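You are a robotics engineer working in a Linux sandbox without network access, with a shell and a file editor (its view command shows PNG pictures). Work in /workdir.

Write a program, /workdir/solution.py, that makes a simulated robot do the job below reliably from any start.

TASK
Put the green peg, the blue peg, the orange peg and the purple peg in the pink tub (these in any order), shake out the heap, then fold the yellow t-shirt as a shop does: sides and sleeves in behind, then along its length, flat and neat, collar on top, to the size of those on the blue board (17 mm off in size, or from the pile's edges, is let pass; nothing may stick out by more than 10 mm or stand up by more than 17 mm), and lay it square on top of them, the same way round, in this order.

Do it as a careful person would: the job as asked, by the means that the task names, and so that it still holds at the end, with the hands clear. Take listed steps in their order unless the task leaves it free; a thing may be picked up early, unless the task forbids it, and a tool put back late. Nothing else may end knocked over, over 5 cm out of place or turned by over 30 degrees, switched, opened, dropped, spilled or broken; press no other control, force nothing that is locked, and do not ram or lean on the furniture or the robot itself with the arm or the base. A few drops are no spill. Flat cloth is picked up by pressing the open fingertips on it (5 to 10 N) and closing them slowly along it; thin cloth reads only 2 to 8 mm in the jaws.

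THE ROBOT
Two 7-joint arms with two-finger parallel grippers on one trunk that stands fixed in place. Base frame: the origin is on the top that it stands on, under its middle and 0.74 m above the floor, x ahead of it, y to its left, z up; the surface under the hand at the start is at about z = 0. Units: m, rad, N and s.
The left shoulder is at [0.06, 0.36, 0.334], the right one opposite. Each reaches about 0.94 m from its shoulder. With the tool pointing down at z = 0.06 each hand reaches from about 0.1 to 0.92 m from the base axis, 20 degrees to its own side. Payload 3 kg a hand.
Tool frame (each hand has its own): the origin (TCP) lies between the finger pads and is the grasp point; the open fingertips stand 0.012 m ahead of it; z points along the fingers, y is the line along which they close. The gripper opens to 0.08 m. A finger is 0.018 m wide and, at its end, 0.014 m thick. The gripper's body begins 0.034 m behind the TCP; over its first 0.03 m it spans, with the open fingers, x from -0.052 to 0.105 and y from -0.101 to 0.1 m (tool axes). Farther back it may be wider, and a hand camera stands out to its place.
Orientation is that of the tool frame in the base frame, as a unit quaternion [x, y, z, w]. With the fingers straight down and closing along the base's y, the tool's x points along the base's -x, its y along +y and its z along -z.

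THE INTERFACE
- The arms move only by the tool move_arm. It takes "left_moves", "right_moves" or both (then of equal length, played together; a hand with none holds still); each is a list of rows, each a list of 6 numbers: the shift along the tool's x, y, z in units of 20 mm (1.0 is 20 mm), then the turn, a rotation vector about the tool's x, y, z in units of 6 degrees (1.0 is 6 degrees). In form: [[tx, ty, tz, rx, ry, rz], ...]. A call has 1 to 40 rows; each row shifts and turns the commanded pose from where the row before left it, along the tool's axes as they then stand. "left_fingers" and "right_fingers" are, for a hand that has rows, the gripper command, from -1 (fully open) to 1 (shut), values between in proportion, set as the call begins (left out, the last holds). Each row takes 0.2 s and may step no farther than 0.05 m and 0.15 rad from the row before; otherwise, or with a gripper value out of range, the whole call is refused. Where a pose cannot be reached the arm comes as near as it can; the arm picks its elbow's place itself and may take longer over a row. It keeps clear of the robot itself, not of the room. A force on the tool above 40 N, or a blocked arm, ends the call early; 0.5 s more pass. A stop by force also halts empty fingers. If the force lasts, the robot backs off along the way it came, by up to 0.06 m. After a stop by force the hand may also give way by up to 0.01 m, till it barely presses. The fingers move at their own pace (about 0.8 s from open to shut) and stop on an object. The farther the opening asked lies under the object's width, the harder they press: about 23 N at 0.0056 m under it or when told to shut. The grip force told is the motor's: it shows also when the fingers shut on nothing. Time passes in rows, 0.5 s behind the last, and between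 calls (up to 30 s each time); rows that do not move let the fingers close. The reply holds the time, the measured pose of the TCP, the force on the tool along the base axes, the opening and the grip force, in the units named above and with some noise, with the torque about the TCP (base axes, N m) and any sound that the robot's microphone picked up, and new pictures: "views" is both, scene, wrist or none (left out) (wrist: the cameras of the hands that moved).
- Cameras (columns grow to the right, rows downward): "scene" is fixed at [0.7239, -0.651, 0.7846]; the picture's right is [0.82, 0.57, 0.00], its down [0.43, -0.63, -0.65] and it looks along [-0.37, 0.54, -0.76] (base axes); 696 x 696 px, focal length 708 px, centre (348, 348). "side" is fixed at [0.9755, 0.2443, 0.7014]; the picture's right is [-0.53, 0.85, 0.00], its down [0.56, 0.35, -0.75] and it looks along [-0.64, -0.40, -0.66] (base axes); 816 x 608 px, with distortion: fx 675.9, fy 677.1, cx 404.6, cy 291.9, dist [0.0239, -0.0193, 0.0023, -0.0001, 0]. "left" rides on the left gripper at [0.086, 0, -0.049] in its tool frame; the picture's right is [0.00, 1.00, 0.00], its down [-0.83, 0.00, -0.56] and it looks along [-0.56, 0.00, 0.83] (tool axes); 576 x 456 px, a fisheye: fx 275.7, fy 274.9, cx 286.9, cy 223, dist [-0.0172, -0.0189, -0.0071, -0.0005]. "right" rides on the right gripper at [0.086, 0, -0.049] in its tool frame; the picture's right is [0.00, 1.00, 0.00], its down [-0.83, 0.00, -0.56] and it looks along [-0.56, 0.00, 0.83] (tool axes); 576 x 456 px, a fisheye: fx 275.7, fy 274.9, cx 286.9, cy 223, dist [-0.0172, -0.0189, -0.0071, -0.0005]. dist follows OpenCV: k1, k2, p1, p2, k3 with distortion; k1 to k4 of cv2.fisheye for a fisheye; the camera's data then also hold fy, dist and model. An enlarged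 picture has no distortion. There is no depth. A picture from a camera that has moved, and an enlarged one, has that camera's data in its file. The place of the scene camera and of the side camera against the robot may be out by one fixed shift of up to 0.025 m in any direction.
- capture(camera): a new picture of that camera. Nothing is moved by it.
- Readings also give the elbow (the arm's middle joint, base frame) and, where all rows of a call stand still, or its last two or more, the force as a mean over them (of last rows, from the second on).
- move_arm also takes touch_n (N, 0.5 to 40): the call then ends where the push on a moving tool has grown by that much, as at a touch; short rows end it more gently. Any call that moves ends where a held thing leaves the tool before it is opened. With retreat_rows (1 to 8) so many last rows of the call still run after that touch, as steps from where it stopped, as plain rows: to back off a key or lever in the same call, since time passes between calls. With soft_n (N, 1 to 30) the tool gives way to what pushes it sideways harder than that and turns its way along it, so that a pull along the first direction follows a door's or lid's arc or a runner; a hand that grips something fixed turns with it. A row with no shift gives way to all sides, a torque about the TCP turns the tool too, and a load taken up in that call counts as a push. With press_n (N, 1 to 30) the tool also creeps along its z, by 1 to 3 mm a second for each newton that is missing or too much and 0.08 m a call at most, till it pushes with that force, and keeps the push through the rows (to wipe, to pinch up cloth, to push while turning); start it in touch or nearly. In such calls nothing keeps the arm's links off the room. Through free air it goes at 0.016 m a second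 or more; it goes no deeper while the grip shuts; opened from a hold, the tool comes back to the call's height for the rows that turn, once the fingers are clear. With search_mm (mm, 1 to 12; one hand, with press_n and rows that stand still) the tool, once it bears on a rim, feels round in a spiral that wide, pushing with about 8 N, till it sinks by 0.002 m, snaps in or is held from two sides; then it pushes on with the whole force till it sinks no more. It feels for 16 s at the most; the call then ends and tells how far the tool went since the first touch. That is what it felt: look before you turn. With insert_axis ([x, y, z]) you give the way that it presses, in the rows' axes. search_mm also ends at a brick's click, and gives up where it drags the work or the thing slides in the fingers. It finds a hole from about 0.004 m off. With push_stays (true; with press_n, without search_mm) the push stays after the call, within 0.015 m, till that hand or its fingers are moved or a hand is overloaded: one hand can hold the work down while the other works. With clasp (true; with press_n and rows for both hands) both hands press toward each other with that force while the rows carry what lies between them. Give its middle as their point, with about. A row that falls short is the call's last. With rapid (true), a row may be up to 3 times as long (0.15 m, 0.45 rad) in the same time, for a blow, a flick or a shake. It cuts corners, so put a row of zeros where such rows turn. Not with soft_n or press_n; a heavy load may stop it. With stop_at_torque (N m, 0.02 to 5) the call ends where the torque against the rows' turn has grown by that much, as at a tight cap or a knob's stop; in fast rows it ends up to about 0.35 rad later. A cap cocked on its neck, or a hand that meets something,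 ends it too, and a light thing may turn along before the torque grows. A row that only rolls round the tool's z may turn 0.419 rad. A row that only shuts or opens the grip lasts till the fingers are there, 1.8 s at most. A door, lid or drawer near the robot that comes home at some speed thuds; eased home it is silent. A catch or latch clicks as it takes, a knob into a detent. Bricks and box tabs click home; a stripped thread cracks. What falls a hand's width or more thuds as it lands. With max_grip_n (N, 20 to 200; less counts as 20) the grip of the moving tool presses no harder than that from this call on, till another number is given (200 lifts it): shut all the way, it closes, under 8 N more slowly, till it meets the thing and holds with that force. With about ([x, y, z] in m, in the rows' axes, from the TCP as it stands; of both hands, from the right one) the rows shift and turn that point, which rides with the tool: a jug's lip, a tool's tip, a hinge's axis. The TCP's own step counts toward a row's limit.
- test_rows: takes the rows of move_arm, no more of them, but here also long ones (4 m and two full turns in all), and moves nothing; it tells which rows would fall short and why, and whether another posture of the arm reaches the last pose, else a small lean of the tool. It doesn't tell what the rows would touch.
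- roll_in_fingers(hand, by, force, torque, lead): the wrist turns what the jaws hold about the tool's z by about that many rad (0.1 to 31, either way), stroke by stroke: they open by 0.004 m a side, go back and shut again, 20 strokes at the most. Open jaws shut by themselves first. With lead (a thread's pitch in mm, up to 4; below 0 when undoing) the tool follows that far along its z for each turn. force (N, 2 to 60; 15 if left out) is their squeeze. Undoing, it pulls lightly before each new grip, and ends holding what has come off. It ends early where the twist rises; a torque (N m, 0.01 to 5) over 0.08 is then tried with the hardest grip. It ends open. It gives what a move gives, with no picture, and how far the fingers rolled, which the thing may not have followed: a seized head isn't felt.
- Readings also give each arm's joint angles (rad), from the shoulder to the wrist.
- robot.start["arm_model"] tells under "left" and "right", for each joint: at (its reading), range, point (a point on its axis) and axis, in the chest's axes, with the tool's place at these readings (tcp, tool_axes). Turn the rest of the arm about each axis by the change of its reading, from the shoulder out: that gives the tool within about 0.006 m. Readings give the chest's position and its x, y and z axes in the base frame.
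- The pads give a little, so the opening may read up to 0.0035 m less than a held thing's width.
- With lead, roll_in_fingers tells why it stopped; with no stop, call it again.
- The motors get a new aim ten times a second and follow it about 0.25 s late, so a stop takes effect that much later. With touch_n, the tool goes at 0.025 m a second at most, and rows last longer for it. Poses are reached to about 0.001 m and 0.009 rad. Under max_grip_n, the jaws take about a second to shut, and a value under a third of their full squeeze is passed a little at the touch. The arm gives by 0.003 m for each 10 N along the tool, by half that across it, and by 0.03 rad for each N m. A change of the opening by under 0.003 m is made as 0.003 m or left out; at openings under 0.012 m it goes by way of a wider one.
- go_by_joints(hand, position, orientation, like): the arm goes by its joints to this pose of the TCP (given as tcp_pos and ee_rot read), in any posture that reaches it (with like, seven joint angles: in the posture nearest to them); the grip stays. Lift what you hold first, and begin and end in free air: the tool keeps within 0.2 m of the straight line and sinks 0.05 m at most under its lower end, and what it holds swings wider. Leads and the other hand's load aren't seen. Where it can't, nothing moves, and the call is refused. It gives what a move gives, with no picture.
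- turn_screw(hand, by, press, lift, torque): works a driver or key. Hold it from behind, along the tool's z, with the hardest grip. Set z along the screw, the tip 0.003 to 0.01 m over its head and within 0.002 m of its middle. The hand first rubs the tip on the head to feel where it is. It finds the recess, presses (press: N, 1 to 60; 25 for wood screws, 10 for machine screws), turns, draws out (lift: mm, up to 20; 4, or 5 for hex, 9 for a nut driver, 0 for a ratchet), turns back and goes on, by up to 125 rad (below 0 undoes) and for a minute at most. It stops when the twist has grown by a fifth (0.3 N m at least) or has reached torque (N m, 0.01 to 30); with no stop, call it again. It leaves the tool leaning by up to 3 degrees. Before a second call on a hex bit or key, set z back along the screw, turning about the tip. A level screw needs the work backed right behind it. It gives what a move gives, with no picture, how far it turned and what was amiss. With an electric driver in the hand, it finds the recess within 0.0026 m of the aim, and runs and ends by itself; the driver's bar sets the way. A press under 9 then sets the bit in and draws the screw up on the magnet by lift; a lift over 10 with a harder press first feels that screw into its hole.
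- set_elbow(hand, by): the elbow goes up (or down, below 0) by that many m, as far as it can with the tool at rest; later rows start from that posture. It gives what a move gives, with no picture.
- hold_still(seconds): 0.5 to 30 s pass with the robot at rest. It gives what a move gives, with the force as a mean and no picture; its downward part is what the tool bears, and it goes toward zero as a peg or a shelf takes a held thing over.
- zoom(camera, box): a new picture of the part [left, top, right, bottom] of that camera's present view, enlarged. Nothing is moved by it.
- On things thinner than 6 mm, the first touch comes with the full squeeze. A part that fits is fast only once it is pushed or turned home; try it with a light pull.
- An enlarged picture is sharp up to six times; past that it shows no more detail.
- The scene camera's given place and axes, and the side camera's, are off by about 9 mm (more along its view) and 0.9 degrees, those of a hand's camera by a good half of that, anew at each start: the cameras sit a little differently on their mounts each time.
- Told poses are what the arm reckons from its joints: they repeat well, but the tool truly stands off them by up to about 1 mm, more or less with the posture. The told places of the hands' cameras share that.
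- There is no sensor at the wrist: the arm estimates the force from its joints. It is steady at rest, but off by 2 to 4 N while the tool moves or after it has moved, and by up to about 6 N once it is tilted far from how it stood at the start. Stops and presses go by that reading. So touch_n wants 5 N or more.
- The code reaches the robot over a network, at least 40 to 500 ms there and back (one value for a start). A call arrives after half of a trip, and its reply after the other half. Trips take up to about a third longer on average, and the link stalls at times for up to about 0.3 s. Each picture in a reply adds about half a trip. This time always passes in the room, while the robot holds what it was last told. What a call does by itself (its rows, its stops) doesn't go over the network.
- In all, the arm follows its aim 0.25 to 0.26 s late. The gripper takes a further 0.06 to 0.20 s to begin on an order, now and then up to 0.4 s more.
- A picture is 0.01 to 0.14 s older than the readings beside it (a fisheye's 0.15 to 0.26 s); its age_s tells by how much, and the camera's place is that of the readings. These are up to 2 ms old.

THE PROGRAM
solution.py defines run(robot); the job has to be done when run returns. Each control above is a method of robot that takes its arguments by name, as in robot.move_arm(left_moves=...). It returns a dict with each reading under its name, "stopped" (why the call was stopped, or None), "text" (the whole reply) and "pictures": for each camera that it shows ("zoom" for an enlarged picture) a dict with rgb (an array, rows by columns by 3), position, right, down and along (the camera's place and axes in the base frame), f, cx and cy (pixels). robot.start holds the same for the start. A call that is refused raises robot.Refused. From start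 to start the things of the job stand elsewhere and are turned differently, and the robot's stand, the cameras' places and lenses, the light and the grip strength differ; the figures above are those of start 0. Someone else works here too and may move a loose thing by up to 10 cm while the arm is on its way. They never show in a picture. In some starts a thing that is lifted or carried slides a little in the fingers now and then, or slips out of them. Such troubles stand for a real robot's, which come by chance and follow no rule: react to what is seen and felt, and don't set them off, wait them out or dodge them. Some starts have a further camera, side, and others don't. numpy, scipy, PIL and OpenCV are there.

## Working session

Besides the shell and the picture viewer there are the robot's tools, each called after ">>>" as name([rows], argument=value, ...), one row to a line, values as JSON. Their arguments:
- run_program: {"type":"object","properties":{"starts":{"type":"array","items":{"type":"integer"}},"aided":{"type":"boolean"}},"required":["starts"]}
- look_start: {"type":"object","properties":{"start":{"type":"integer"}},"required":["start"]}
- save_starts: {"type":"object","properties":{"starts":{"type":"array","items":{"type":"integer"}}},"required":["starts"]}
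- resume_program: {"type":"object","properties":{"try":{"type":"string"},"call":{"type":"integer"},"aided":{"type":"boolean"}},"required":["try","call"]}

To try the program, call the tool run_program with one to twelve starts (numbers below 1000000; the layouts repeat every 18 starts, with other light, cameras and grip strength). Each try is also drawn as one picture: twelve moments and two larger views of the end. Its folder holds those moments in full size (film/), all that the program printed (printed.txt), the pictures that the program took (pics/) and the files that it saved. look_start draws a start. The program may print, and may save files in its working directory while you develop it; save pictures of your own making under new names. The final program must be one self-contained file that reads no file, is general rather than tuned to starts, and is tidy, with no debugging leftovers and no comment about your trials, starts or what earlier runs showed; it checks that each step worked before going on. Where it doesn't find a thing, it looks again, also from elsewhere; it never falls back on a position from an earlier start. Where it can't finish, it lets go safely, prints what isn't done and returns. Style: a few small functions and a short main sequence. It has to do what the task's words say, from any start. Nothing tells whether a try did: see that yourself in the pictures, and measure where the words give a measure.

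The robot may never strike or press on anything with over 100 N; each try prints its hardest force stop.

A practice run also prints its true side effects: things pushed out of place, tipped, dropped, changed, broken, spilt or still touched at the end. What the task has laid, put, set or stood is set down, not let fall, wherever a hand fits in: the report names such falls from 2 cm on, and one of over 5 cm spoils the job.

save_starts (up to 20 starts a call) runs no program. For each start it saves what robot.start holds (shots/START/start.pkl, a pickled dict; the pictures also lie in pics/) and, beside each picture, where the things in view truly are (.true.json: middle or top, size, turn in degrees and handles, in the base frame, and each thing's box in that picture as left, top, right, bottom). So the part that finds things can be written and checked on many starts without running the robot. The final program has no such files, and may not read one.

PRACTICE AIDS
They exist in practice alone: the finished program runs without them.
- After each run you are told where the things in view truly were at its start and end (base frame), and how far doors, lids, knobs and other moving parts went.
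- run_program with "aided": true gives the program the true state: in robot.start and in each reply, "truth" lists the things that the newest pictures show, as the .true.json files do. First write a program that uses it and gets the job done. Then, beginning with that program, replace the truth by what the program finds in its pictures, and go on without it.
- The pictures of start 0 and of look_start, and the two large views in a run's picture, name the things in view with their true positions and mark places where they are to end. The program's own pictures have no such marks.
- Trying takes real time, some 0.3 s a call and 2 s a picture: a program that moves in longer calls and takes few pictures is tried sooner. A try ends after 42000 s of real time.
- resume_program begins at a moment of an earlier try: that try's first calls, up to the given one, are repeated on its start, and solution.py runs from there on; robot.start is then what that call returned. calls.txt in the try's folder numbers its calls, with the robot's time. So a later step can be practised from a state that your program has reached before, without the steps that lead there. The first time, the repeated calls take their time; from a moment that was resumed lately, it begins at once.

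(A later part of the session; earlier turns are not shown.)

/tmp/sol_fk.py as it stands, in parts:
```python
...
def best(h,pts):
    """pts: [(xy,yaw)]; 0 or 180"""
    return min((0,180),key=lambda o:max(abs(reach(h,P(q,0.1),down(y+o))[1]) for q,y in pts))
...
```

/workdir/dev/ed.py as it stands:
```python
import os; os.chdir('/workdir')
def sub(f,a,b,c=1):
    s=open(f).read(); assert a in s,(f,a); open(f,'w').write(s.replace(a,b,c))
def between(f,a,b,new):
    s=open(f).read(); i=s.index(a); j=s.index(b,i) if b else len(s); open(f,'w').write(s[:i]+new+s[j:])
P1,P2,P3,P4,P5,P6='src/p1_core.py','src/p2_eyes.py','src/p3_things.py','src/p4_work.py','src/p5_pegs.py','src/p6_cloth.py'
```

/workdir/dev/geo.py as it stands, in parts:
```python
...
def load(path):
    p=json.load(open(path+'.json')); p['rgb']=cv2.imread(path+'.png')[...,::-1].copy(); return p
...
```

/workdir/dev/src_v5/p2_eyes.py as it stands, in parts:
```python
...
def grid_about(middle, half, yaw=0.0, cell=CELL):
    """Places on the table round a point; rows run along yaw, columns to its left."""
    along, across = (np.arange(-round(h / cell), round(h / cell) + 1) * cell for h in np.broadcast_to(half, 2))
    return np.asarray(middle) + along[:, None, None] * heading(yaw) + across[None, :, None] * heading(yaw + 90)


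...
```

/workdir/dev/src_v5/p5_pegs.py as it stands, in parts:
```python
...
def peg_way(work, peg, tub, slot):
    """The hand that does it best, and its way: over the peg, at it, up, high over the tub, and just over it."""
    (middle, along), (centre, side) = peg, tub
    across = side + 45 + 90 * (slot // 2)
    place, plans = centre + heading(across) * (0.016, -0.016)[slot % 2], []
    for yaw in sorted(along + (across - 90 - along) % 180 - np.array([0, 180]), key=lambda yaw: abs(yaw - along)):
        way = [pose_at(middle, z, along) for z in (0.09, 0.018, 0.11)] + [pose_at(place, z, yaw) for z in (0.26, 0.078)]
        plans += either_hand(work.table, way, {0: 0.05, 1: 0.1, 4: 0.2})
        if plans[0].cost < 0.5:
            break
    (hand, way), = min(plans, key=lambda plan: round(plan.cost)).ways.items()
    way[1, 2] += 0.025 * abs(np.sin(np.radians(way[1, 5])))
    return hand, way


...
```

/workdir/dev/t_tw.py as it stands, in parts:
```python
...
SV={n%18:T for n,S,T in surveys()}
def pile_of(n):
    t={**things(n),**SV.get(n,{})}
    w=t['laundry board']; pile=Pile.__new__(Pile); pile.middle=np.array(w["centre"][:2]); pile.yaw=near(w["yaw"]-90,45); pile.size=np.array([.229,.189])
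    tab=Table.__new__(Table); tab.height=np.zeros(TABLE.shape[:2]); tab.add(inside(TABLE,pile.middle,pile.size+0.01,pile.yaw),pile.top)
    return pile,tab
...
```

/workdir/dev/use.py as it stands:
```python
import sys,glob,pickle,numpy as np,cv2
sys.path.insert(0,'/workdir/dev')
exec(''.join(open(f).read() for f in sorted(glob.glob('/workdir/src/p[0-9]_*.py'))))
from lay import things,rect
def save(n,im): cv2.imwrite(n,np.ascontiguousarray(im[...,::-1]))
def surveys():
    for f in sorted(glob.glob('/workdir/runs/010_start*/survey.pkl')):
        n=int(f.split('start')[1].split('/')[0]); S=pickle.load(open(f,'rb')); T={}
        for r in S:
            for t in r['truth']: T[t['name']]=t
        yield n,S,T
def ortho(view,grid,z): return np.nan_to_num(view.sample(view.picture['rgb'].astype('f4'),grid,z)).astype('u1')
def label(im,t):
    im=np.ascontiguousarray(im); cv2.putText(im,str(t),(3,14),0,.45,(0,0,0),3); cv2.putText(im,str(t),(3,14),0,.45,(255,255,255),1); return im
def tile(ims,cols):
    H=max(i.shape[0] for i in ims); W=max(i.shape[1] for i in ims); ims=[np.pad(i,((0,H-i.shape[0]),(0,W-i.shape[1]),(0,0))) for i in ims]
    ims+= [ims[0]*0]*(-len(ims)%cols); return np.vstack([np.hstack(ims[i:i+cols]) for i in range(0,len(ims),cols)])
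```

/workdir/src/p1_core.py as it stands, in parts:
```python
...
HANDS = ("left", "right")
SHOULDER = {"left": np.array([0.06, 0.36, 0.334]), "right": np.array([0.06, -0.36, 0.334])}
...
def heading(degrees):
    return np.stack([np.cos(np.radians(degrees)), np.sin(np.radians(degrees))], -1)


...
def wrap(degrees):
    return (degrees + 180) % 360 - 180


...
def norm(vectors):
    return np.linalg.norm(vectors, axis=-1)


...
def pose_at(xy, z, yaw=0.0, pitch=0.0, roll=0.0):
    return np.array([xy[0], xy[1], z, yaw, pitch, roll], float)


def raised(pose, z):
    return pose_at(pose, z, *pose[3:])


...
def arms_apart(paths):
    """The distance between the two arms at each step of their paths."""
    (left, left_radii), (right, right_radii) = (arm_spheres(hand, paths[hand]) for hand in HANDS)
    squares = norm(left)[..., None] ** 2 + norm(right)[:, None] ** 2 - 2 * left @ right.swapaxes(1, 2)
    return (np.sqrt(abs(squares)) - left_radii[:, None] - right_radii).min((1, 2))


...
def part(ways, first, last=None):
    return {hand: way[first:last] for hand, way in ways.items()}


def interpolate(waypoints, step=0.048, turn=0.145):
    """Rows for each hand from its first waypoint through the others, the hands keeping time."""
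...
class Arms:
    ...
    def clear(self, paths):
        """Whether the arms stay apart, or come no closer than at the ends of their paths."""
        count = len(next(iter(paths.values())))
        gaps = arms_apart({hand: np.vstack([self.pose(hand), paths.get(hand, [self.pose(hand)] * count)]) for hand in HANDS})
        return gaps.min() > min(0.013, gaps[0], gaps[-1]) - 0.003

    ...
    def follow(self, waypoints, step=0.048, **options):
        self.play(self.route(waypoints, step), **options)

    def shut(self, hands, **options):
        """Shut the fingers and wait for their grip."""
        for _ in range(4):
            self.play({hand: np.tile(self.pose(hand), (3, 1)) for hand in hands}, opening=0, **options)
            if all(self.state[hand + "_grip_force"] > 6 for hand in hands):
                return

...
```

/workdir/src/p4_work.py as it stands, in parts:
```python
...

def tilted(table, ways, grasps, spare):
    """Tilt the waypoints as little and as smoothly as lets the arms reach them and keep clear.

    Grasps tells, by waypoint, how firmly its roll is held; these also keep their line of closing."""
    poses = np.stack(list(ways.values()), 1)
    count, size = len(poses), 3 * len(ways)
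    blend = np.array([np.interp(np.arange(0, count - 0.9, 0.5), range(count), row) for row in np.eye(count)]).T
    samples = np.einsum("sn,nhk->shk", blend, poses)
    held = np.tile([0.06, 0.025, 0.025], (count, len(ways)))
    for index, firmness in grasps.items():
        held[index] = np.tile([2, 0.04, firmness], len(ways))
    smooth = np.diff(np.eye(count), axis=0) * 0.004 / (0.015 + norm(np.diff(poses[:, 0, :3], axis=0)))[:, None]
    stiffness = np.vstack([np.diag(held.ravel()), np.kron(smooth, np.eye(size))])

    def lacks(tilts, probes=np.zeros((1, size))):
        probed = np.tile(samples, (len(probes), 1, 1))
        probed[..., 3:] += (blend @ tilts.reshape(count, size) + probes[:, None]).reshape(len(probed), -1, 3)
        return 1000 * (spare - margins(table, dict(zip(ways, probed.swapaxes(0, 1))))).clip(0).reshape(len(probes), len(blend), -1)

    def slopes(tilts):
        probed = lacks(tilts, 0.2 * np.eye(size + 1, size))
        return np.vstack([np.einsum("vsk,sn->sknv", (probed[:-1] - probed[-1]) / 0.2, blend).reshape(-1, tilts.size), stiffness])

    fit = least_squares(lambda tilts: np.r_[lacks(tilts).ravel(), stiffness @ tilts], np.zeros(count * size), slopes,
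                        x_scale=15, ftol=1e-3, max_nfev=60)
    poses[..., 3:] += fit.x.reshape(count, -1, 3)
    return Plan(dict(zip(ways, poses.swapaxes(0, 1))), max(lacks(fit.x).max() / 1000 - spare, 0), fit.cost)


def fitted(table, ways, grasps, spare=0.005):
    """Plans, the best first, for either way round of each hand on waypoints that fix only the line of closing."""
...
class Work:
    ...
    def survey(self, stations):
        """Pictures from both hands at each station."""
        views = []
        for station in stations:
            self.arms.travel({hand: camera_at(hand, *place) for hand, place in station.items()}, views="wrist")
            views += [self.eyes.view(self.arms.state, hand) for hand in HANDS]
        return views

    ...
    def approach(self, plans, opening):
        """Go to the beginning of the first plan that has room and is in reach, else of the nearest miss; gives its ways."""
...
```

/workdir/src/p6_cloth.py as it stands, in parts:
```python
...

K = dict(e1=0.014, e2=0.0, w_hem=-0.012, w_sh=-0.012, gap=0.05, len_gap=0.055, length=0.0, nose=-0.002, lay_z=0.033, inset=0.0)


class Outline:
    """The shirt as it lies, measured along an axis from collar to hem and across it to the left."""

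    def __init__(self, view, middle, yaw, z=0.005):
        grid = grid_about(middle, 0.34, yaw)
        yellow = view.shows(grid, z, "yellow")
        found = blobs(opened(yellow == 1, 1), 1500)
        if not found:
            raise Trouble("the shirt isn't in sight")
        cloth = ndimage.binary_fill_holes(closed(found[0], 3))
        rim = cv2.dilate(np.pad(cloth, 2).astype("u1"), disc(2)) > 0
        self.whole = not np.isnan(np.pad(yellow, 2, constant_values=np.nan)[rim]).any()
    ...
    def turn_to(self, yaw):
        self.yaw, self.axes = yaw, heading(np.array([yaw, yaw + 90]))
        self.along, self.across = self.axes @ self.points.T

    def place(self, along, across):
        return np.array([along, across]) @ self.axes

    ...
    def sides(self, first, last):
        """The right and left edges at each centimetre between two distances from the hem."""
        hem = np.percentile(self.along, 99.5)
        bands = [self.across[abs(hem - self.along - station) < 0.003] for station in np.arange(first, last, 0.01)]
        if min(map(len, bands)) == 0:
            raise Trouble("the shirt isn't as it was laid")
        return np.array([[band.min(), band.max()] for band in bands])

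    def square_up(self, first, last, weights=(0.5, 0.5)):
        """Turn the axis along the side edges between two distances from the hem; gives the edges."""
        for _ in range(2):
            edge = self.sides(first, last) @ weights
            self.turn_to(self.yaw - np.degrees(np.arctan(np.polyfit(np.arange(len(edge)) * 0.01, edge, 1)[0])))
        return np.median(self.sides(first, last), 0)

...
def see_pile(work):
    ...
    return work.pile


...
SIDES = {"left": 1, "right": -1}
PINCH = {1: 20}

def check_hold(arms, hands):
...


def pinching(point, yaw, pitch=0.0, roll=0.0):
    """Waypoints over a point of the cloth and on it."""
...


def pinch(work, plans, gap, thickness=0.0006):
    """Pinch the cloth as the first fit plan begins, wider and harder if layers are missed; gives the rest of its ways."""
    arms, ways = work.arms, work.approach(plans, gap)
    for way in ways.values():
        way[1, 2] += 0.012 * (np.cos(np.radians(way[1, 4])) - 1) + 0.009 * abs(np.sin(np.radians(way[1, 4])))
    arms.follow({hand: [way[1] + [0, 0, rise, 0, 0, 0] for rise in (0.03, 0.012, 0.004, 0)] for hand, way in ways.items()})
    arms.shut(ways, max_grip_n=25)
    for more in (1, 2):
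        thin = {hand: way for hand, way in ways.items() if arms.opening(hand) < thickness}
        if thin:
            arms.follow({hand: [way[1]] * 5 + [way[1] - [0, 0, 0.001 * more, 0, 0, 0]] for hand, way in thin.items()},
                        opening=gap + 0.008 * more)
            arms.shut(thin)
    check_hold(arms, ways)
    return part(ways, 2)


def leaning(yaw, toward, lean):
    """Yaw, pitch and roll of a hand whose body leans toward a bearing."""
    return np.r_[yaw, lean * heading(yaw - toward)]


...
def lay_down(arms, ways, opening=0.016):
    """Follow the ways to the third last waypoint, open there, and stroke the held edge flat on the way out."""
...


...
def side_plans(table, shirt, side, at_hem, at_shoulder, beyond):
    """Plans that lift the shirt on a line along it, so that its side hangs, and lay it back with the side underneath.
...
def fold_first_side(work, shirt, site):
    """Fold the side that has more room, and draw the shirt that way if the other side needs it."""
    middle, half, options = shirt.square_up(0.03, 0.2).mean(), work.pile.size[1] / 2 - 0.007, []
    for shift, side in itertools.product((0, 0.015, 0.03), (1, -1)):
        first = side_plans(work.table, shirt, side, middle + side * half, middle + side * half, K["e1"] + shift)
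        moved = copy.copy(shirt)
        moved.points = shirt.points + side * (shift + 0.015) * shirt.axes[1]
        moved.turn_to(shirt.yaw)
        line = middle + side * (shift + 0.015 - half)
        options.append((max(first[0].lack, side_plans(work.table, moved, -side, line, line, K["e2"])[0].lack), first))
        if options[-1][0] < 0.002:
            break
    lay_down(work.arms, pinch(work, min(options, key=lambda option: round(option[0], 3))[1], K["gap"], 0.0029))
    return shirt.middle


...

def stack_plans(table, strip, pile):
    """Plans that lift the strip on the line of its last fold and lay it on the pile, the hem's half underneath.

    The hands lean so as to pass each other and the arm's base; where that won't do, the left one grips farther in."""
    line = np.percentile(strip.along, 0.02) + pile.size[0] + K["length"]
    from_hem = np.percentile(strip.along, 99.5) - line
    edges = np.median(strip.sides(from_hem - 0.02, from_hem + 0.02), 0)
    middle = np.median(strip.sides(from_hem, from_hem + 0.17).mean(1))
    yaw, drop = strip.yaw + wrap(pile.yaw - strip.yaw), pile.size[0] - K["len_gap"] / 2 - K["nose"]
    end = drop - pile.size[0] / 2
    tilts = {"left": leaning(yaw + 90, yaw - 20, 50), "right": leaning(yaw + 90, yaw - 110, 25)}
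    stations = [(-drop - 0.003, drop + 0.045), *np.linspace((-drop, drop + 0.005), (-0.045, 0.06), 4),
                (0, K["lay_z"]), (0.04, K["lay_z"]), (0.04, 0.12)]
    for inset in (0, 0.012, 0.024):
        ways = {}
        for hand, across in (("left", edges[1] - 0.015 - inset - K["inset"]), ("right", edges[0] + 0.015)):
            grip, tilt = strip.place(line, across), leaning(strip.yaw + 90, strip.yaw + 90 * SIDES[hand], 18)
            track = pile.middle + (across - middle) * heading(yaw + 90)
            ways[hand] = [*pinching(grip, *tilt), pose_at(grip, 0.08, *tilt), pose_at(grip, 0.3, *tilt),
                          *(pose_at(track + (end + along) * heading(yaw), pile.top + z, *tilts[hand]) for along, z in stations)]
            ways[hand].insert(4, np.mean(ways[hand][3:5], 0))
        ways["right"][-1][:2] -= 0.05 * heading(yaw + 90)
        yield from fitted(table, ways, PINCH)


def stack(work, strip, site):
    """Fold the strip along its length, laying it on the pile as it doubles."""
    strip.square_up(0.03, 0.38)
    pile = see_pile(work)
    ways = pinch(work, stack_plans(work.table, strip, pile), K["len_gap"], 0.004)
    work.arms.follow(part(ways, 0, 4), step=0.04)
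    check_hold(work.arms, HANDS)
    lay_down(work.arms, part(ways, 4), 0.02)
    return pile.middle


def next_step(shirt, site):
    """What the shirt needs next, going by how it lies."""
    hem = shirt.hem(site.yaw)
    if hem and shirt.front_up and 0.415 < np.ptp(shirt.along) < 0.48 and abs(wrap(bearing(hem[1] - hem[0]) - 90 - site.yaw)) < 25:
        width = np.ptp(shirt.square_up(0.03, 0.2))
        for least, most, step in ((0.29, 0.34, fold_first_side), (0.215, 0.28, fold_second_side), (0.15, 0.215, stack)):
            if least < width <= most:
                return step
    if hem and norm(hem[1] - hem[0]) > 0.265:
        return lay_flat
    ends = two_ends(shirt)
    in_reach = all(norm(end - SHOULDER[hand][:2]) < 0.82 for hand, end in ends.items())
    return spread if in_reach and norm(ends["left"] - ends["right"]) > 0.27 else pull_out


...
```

```bash
cd /workdir; rm -rf dev/src_v6; cp -r src dev/src_v6; PYTHONPATH=dev python3 - <<'E'
from ed import *
sub(P4,'''def tilted(table, ways, grasps, spare):
    """Tilt the waypoints as little and as smoothly as lets the arms reach them and keep clear.

    Grasps tells, by waypoint, how firmly its roll is held; these also keep their line of closing."""''','''def tilted(table, ways, grasps, spare):
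    """Tilt the waypoints as little and as smoothly as lets the arms reach them and keep clear.

    Grasps tells, by waypoint, how firmly its yaw, pitch and roll are held."""''')
sub(P4,'np.tile([2, 0.04, firmness], len(ways))','np.tile(firmness, len(ways))')
sub(P5,'{0: 0.05, 1: 0.1, 4: 0.2}','{0: (2, 0.04, 0.05), 1: (2, 0.04, 0.1), 4: (2, 0.04, 0.2)}')
sub(P6,'PINCH = {1: 20}','PINCH = {1: (2, 0.04, 20)}')
between(P6,'def pinch(work','def leaning','''def nip(arms, poses, gap, thickness):
    """Press the open fingertips on the cloth and shut them; again, wider and harder, if layers are missed."""
    for hand, pose in poses.items():
        pitch = np.radians(pose[4])
        stiffer = np.interp(norm(pose[:2] - SHOULDER[hand][:2]), [0.3, 0.5], [0.001, 0])
        pose[2] += 0.012 * (np.cos(pitch) - 1) + 0.009 * abs(np.sin(pitch)) + stiffer
    arms.follow({hand: [raised(pose, pose[2] + rise) for rise in (0.03, 0.012, 0.005, 0.002, 0)] for hand, pose in poses.items()})
    arms.shut(poses, max_grip_n=25)
    for more in (1, 2):
        thin = {hand: pose for hand, pose in poses.items() if arms.opening(hand) < thickness}
        if thin:
            arms.follow({hand: [pose] * 5 + [raised(pose, pose[2] - 0.001 * more)] for hand, pose in thin.items()},
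                        opening=gap + 0.008 * more)
            arms.shut(thin)
    check_hold(arms, poses)


def pinch(work, plans, gap, thickness=0.0006):
    """Pinch the cloth as the first fit plan begins; gives the rest of its ways."""
    ways = work.approach(plans, gap)
    nip(work.arms, {hand: way[1] for hand, way in ways.items()}, gap, thickness)
    return part(ways, 2)


''')
sub(P6,'first = side_plans(work.table, shirt, side, middle + side * half, middle + side * half, K["e1"] + shift)','first = side_plans(work.table, shirt, side, middle + side * (half - K["flare"]), middle + side * half, K["e1"] + shift)')
between(P6,'K = dict','\n\n\nclass Outline','K = dict(e1=0.014, e2=0.0, flare=0.008, w_hem=-0.018, w_sh=-0.011, gap=0.05, len_gap=0.055, length=0.0, nose=-0.002, lay_z=0.033,\n         inset_l=0.015, inset_r=0.013, lean0=15, seq=0)')
between(P6,'def stack_plans','def next_step','''def stack_plans(table, strip, pile):
    """Plans that lift the strip on the line of its last fold and lay it on the pile, the hem's half underneath.

    The hands lean so as to pass each other and the arm's base; where that won't do, the left one grips farther in."""
    line = np.percentile(strip.along, 0.02) + pile.size[0] + K["length"]
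    from_hem = np.percentile(strip.along, 99.5) - line
    edges = np.median(strip.sides(from_hem - 0.02, from_hem + 0.02), 0)
    middle = np.median(strip.sides(from_hem, from_hem + 0.17).mean(1))
    yaw, drop = strip.yaw + wrap(pile.yaw - strip.yaw), pile.size[0] - K["len_gap"] / 2 - K["nose"]
    end = drop - pile.size[0] / 2
    tilts = {"left": [yaw + 90, -10, 35], "right": [yaw + 90, -35, -15]}
    stations = [(-drop - 0.003, drop + 0.045), *np.linspace((-drop, drop + 0.005), (-0.045, 0.06), 4),
                (0, K["lay_z"]), (0.04, K["lay_z"]), (0.04, 0.12)]
    for inset in (0, 0.012, 0.024):
        ways = {}
        for hand, across, lean in (("left", edges[1] - K["inset_l"] - inset, K["lean0"]), ("right", edges[0] + K["inset_r"], 22)):
            grip, tilt = strip.place(line, across), [strip.yaw + 90, -lean, 0]
            track = pile.middle + (across - middle) * heading(yaw + 90)
            first = pinching(grip, *tilt)
            if K["seq"] and hand == "left":
                first = [pose_at(grip + 0.07 * strip.axes[1], 0.1, strip.yaw + 90)] * 2 + [raised(first[0], 0.06), first[1]]
            elif K["seq"]:
                first += [pose_at(grip, 0.03, strip.yaw + 90, -25, -20)] * 2
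            ways[hand] = [*first, pose_at(grip, 0.08, *first[-1][3:]), pose_at(grip, 0.3, *first[-1][3:]),
                          *(pose_at(track + (end + along) * heading(yaw), pile.top + z, *tilts[hand]) for along, z in stations)]
            ways[hand].insert(-8, np.mean(ways[hand][-9:-7], 0))
        ways["right"][-1][:2] -= 0.05 * heading(yaw + 90)
        count = len(ways["left"])
        firm = {index: (0.1, 0.08, 0.02) for index in range(count - 8, count - 5)}
        yield from fitted(table, ways, {**PINCH, **firm, **({3: (2, 0.1, (20, 0.02))} if K["seq"] else {})})


def stack(work, strip, site):
    """Fold the strip along its length, laying it on the pile as it doubles."""
    strip.square_up(0.03, 0.38)
    pile = see_pile(work)
    ways = pinch(work, stack_plans(work.table, strip, pile), K["len_gap"], 0.004)
    work.arms.follow(part(ways, 0, 4), step=0.04)
    check_hold(work.arms, HANDS)
    lay_down(work.arms, part(ways, 4), 0.02)
    return pile.middle


''')
sub(P4,'np.tile(firmness, len(ways))','np.ravel([np.broadcast_to(value, len(ways)) for value in firmness], "F")')
E
cat > dev/t_stack.py <<'E'
from t_tw import *
for a in sys.argv[1:]:
    if '=' in a: K[a.split('=')[0]]=eval(a.split('=')[1])
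for f in sorted(glob.glob('/workdir/runs/019_start*/survey.pkl')):
    n=int(f.split('start')[1].split('/')[0]); SV[n%18]={t['name']:t for r in pickle.load(open(f,'rb')) for t in r['truth']}
def phys(h,q,yaw):  # lean toward -v, lean forward, yaw off
    s=1 if abs(wrap(q[3]-yaw+90))<90 else -1
    return '%3d,%3d,%3d'%(s*q[4],-s*q[5],wrap(q[3]-yaw+90*s))
only=[int(a) for a in sys.argv[1:] if a.isdigit()]
for n in only or range(18):
    if n==5: continue
    try: pile,tab=pile_of(n)
    except KeyError: print(n,'?'); continue
    s=Outline.__new__(Outline); yaw=45; s.points=grid_about(pile.middle+0.05*heading(yaw)-0.31*heading(yaw+90),[.224,.088],yaw).reshape(-1,2); s.turn_to(yaw)
    t0=time.time(); best=None
    for i,p in enumerate(stack_plans(tab,s,pile)):
        if best is None or p.lack<best[1].lack-0.001: best=(i,p)
        if p.lack<0.002: break
    i,p=best; P=interpolate(part(p.ways,3)); k=3 if K['seq'] else 1
    print('%2d'%n,'%3d'%pile.yaw,'#%d lack %.3f cost %3.0f'%(i,p.lack,p.cost),'apart %.3f'%arms_apart(P).min(),
      *[h[0]+('+' if abs(wrap(p.ways[h][k,3]-yaw+90))<90 else '-')+' '+phys(h,p.ways[h][k],yaw)+' |'+'|'.join(phys(h,q,pile.yaw) for q in p.ways[h][[-7,-5,-3]]) for h in HANDS],flush=True)
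E
cd dev; python3 t_stack.py 0 2 3 9 11 13 17; echo; python3 t_stack.py 0 3 9 11 inset_l=0.035;  echo; python3 t_stack.py 0 3 9 11 13 inset_l=0.025 seq=1 lean0=40
```

```text
 0  43 #0 lack 0.000 cost  11 apart 0.020 l+  -7,  0,  0 | 41, 48, -8| 24, 39, -3| 12, 35,  0 r-  21,  0,  0 | 40,-41, -2| 36,-23,  0| 35,-17,  0
 2  35 #0 lack 0.000 cost   9 apart 0.021 l+  -7,  0,  0 | 35, 51,-10| 30, 37, -3| 19, 33,  0 r-  21,  0,  0 | 39,-33, -2| 36,-25,  0| 36,-19,  0
 3  28 #0 lack 0.000 cost  40 apart 0.007 l+  -2,  0,  0 | 21, 13,-20| 38, 43, -2| 16, 36, -2 r-  22,  0,  0 | 65,  9, -2| 44,-20, -6| 35,-15,  0
 9  47 #0 lack 0.000 cost  17 apart 0.021 l+  -7,  0,  0 | 51, 41,  0| 27, 41, -2| 11, 35,  0 r-  21,  0,  0 | 48,-24, -3| 37,-17, -1| 35,-15,  0
11  70 #4 lack 0.001 cost 131 apart 0.004 l+ -15,  0,  0 | 34, 22, -1| 54, 44, -8| 45, 47, -9 r+  37,  0,  0 | 67,-36,-11| 74,-25,-22| 68,-15,-27
13  70 #0 lack 0.000 cost  56 apart 0.011 l+ -18,  0,  0 | 39, 19,  2| 54, 38, -1| 35, 44, -8 r+  20,  0,  0 | 72,-46,-14| 69,-30,-10| 56,-19, -9
17  22 #0 lack 0.000 cost  27 apart 0.018 l+  -4,  0, -1 | 55, 48, -1| 24, 45, -4| 11, 35,  0 r-  22,  0,  0 | 49, -3, -3| 36,-16, -1| 35,-15,  0

 0  43 #0 lack 0.000 cost   6 apart 0.019 l+ -16,  0,  0 | 29, 49, -5| 18, 40,  0| 11, 35,  0 r-  21,  0,  0 | 39,-23, -2| 38,-20, -1| 35,-15,  0
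 3  28 #0 lack 0.000 cost  30 apart 0.008 l+ -16,  0,  0 | 18, 11,-11| 27, 47, -4| 11, 36,  0 r-  21,  0,  0 | 71, 10, -2| 43,-18, -5| 35,-15,  0
 9  47 #0 lack 0.000 cost  10 apart 0.019 l+ -16,  0,  0 | 37, 53, -4| 20, 44,  0| 13, 35,  0 r-  21,  0,  0 | 46,-16, -1| 37,-18, -1| 36,-16,  0
11  70 #4 lack 0.001 cost  78 apart 0.006 l+ -20,  0,  0 | 17,  7, -2| 52, 65,-14| 37, 49, -4 r-  21,  0,  0 | 66,-30, -5| 76,-31,-14| 59,-26, -9

 0  43 #0 lack 0.000 cost  23 apart 0.022 l+  -1,  0,  0 | 35, 47, -5| 18, 43, -3| 10, 35,  0 r-  24,-28,  0 | 44,-23, -8| 35,-15,  0| 35,-15,  0
 3  28 #0 lack 0.000 cost  48 apart 0.007 l+  -1,  0,  0 | 53, 37, 11| 29, 48, -5| 13, 37,  0 r-  24,-28,  0 | 56, 15,-12| 43,-16, -5| 35,-15,  0
 9  47 #0 lack 0.000 cost  28 apart 0.022 l+  -1,  0,  0 | 44, 47, -3| 20, 44, -3| 10, 35,  0 r-  24,-28,  0 | 49,-23, -5| 36,-16, -1| 35,-15,  0
11  70 #0 lack 0.000 cost 114 apart -0.003 l+   0,  0,  0 | 14,  2, -9| 54, 53,-15| 46, 48, -7 r-  24,-27,  0 | 57,-24, -3| 60,-30,-16| 51,-27,-13
13  70 #0 lack 0.000 cost  72 apart 0.010 l+  -1,  0,  0 | 32,  9,  3| 47, 53,-12| 34, 40,  0 r-  26, 19,  0 | 68,-49, -9| 70,-33,-20| 43,-21, -5
```

```bash
cd /workdir; ls; ls dev src; wc -l src/*
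```

```text
__pycache__
dev
pics
runs
shots
solution.py
src
start0
dev:
cal.py
chroma.py
colstat.py
dry.py
e2.py
e3.py
e4.py
e5.py
e6.py
e7.py
e8.py
ed.py
fake.py
fk7.py
geo.py
lab0.py
lay.py
lib0.py
lib1.py
log.py
looks.py
maps.pkl
maps.py
mk.sh
o1.txt
o2.txt
p.out
sheet.py
sl.sh
src_v4
src_v5
src_v6
t_ap.py
t_arm.py
t_cal.py
t_cal2.py
t_fit.py
t_fit2.py
t_fit3.py
t_gen.py
t_lay.py
t_looks.py
t_map.py
t_or.py
t_pinch.py
t_site.py
t_stack.py
t_step.py
t_strip.py
t_tab.py
t_tw.py
t_tw2.py
use.py
v
x1.py
x2.py
x3.py
x4.py
x5.py
x6.py

src:
p1_core.py
p2_eyes.py
p3_things.py
p4_work.py
p5_pegs.py
p6_cloth.py
  284 src/p1_core.py
  140 src/p2_eyes.py
   97 src/p3_things.py
  149 src/p4_work.py
  115 src/p5_pegs.py
  389 src/p6_cloth.py
 1174 total
```

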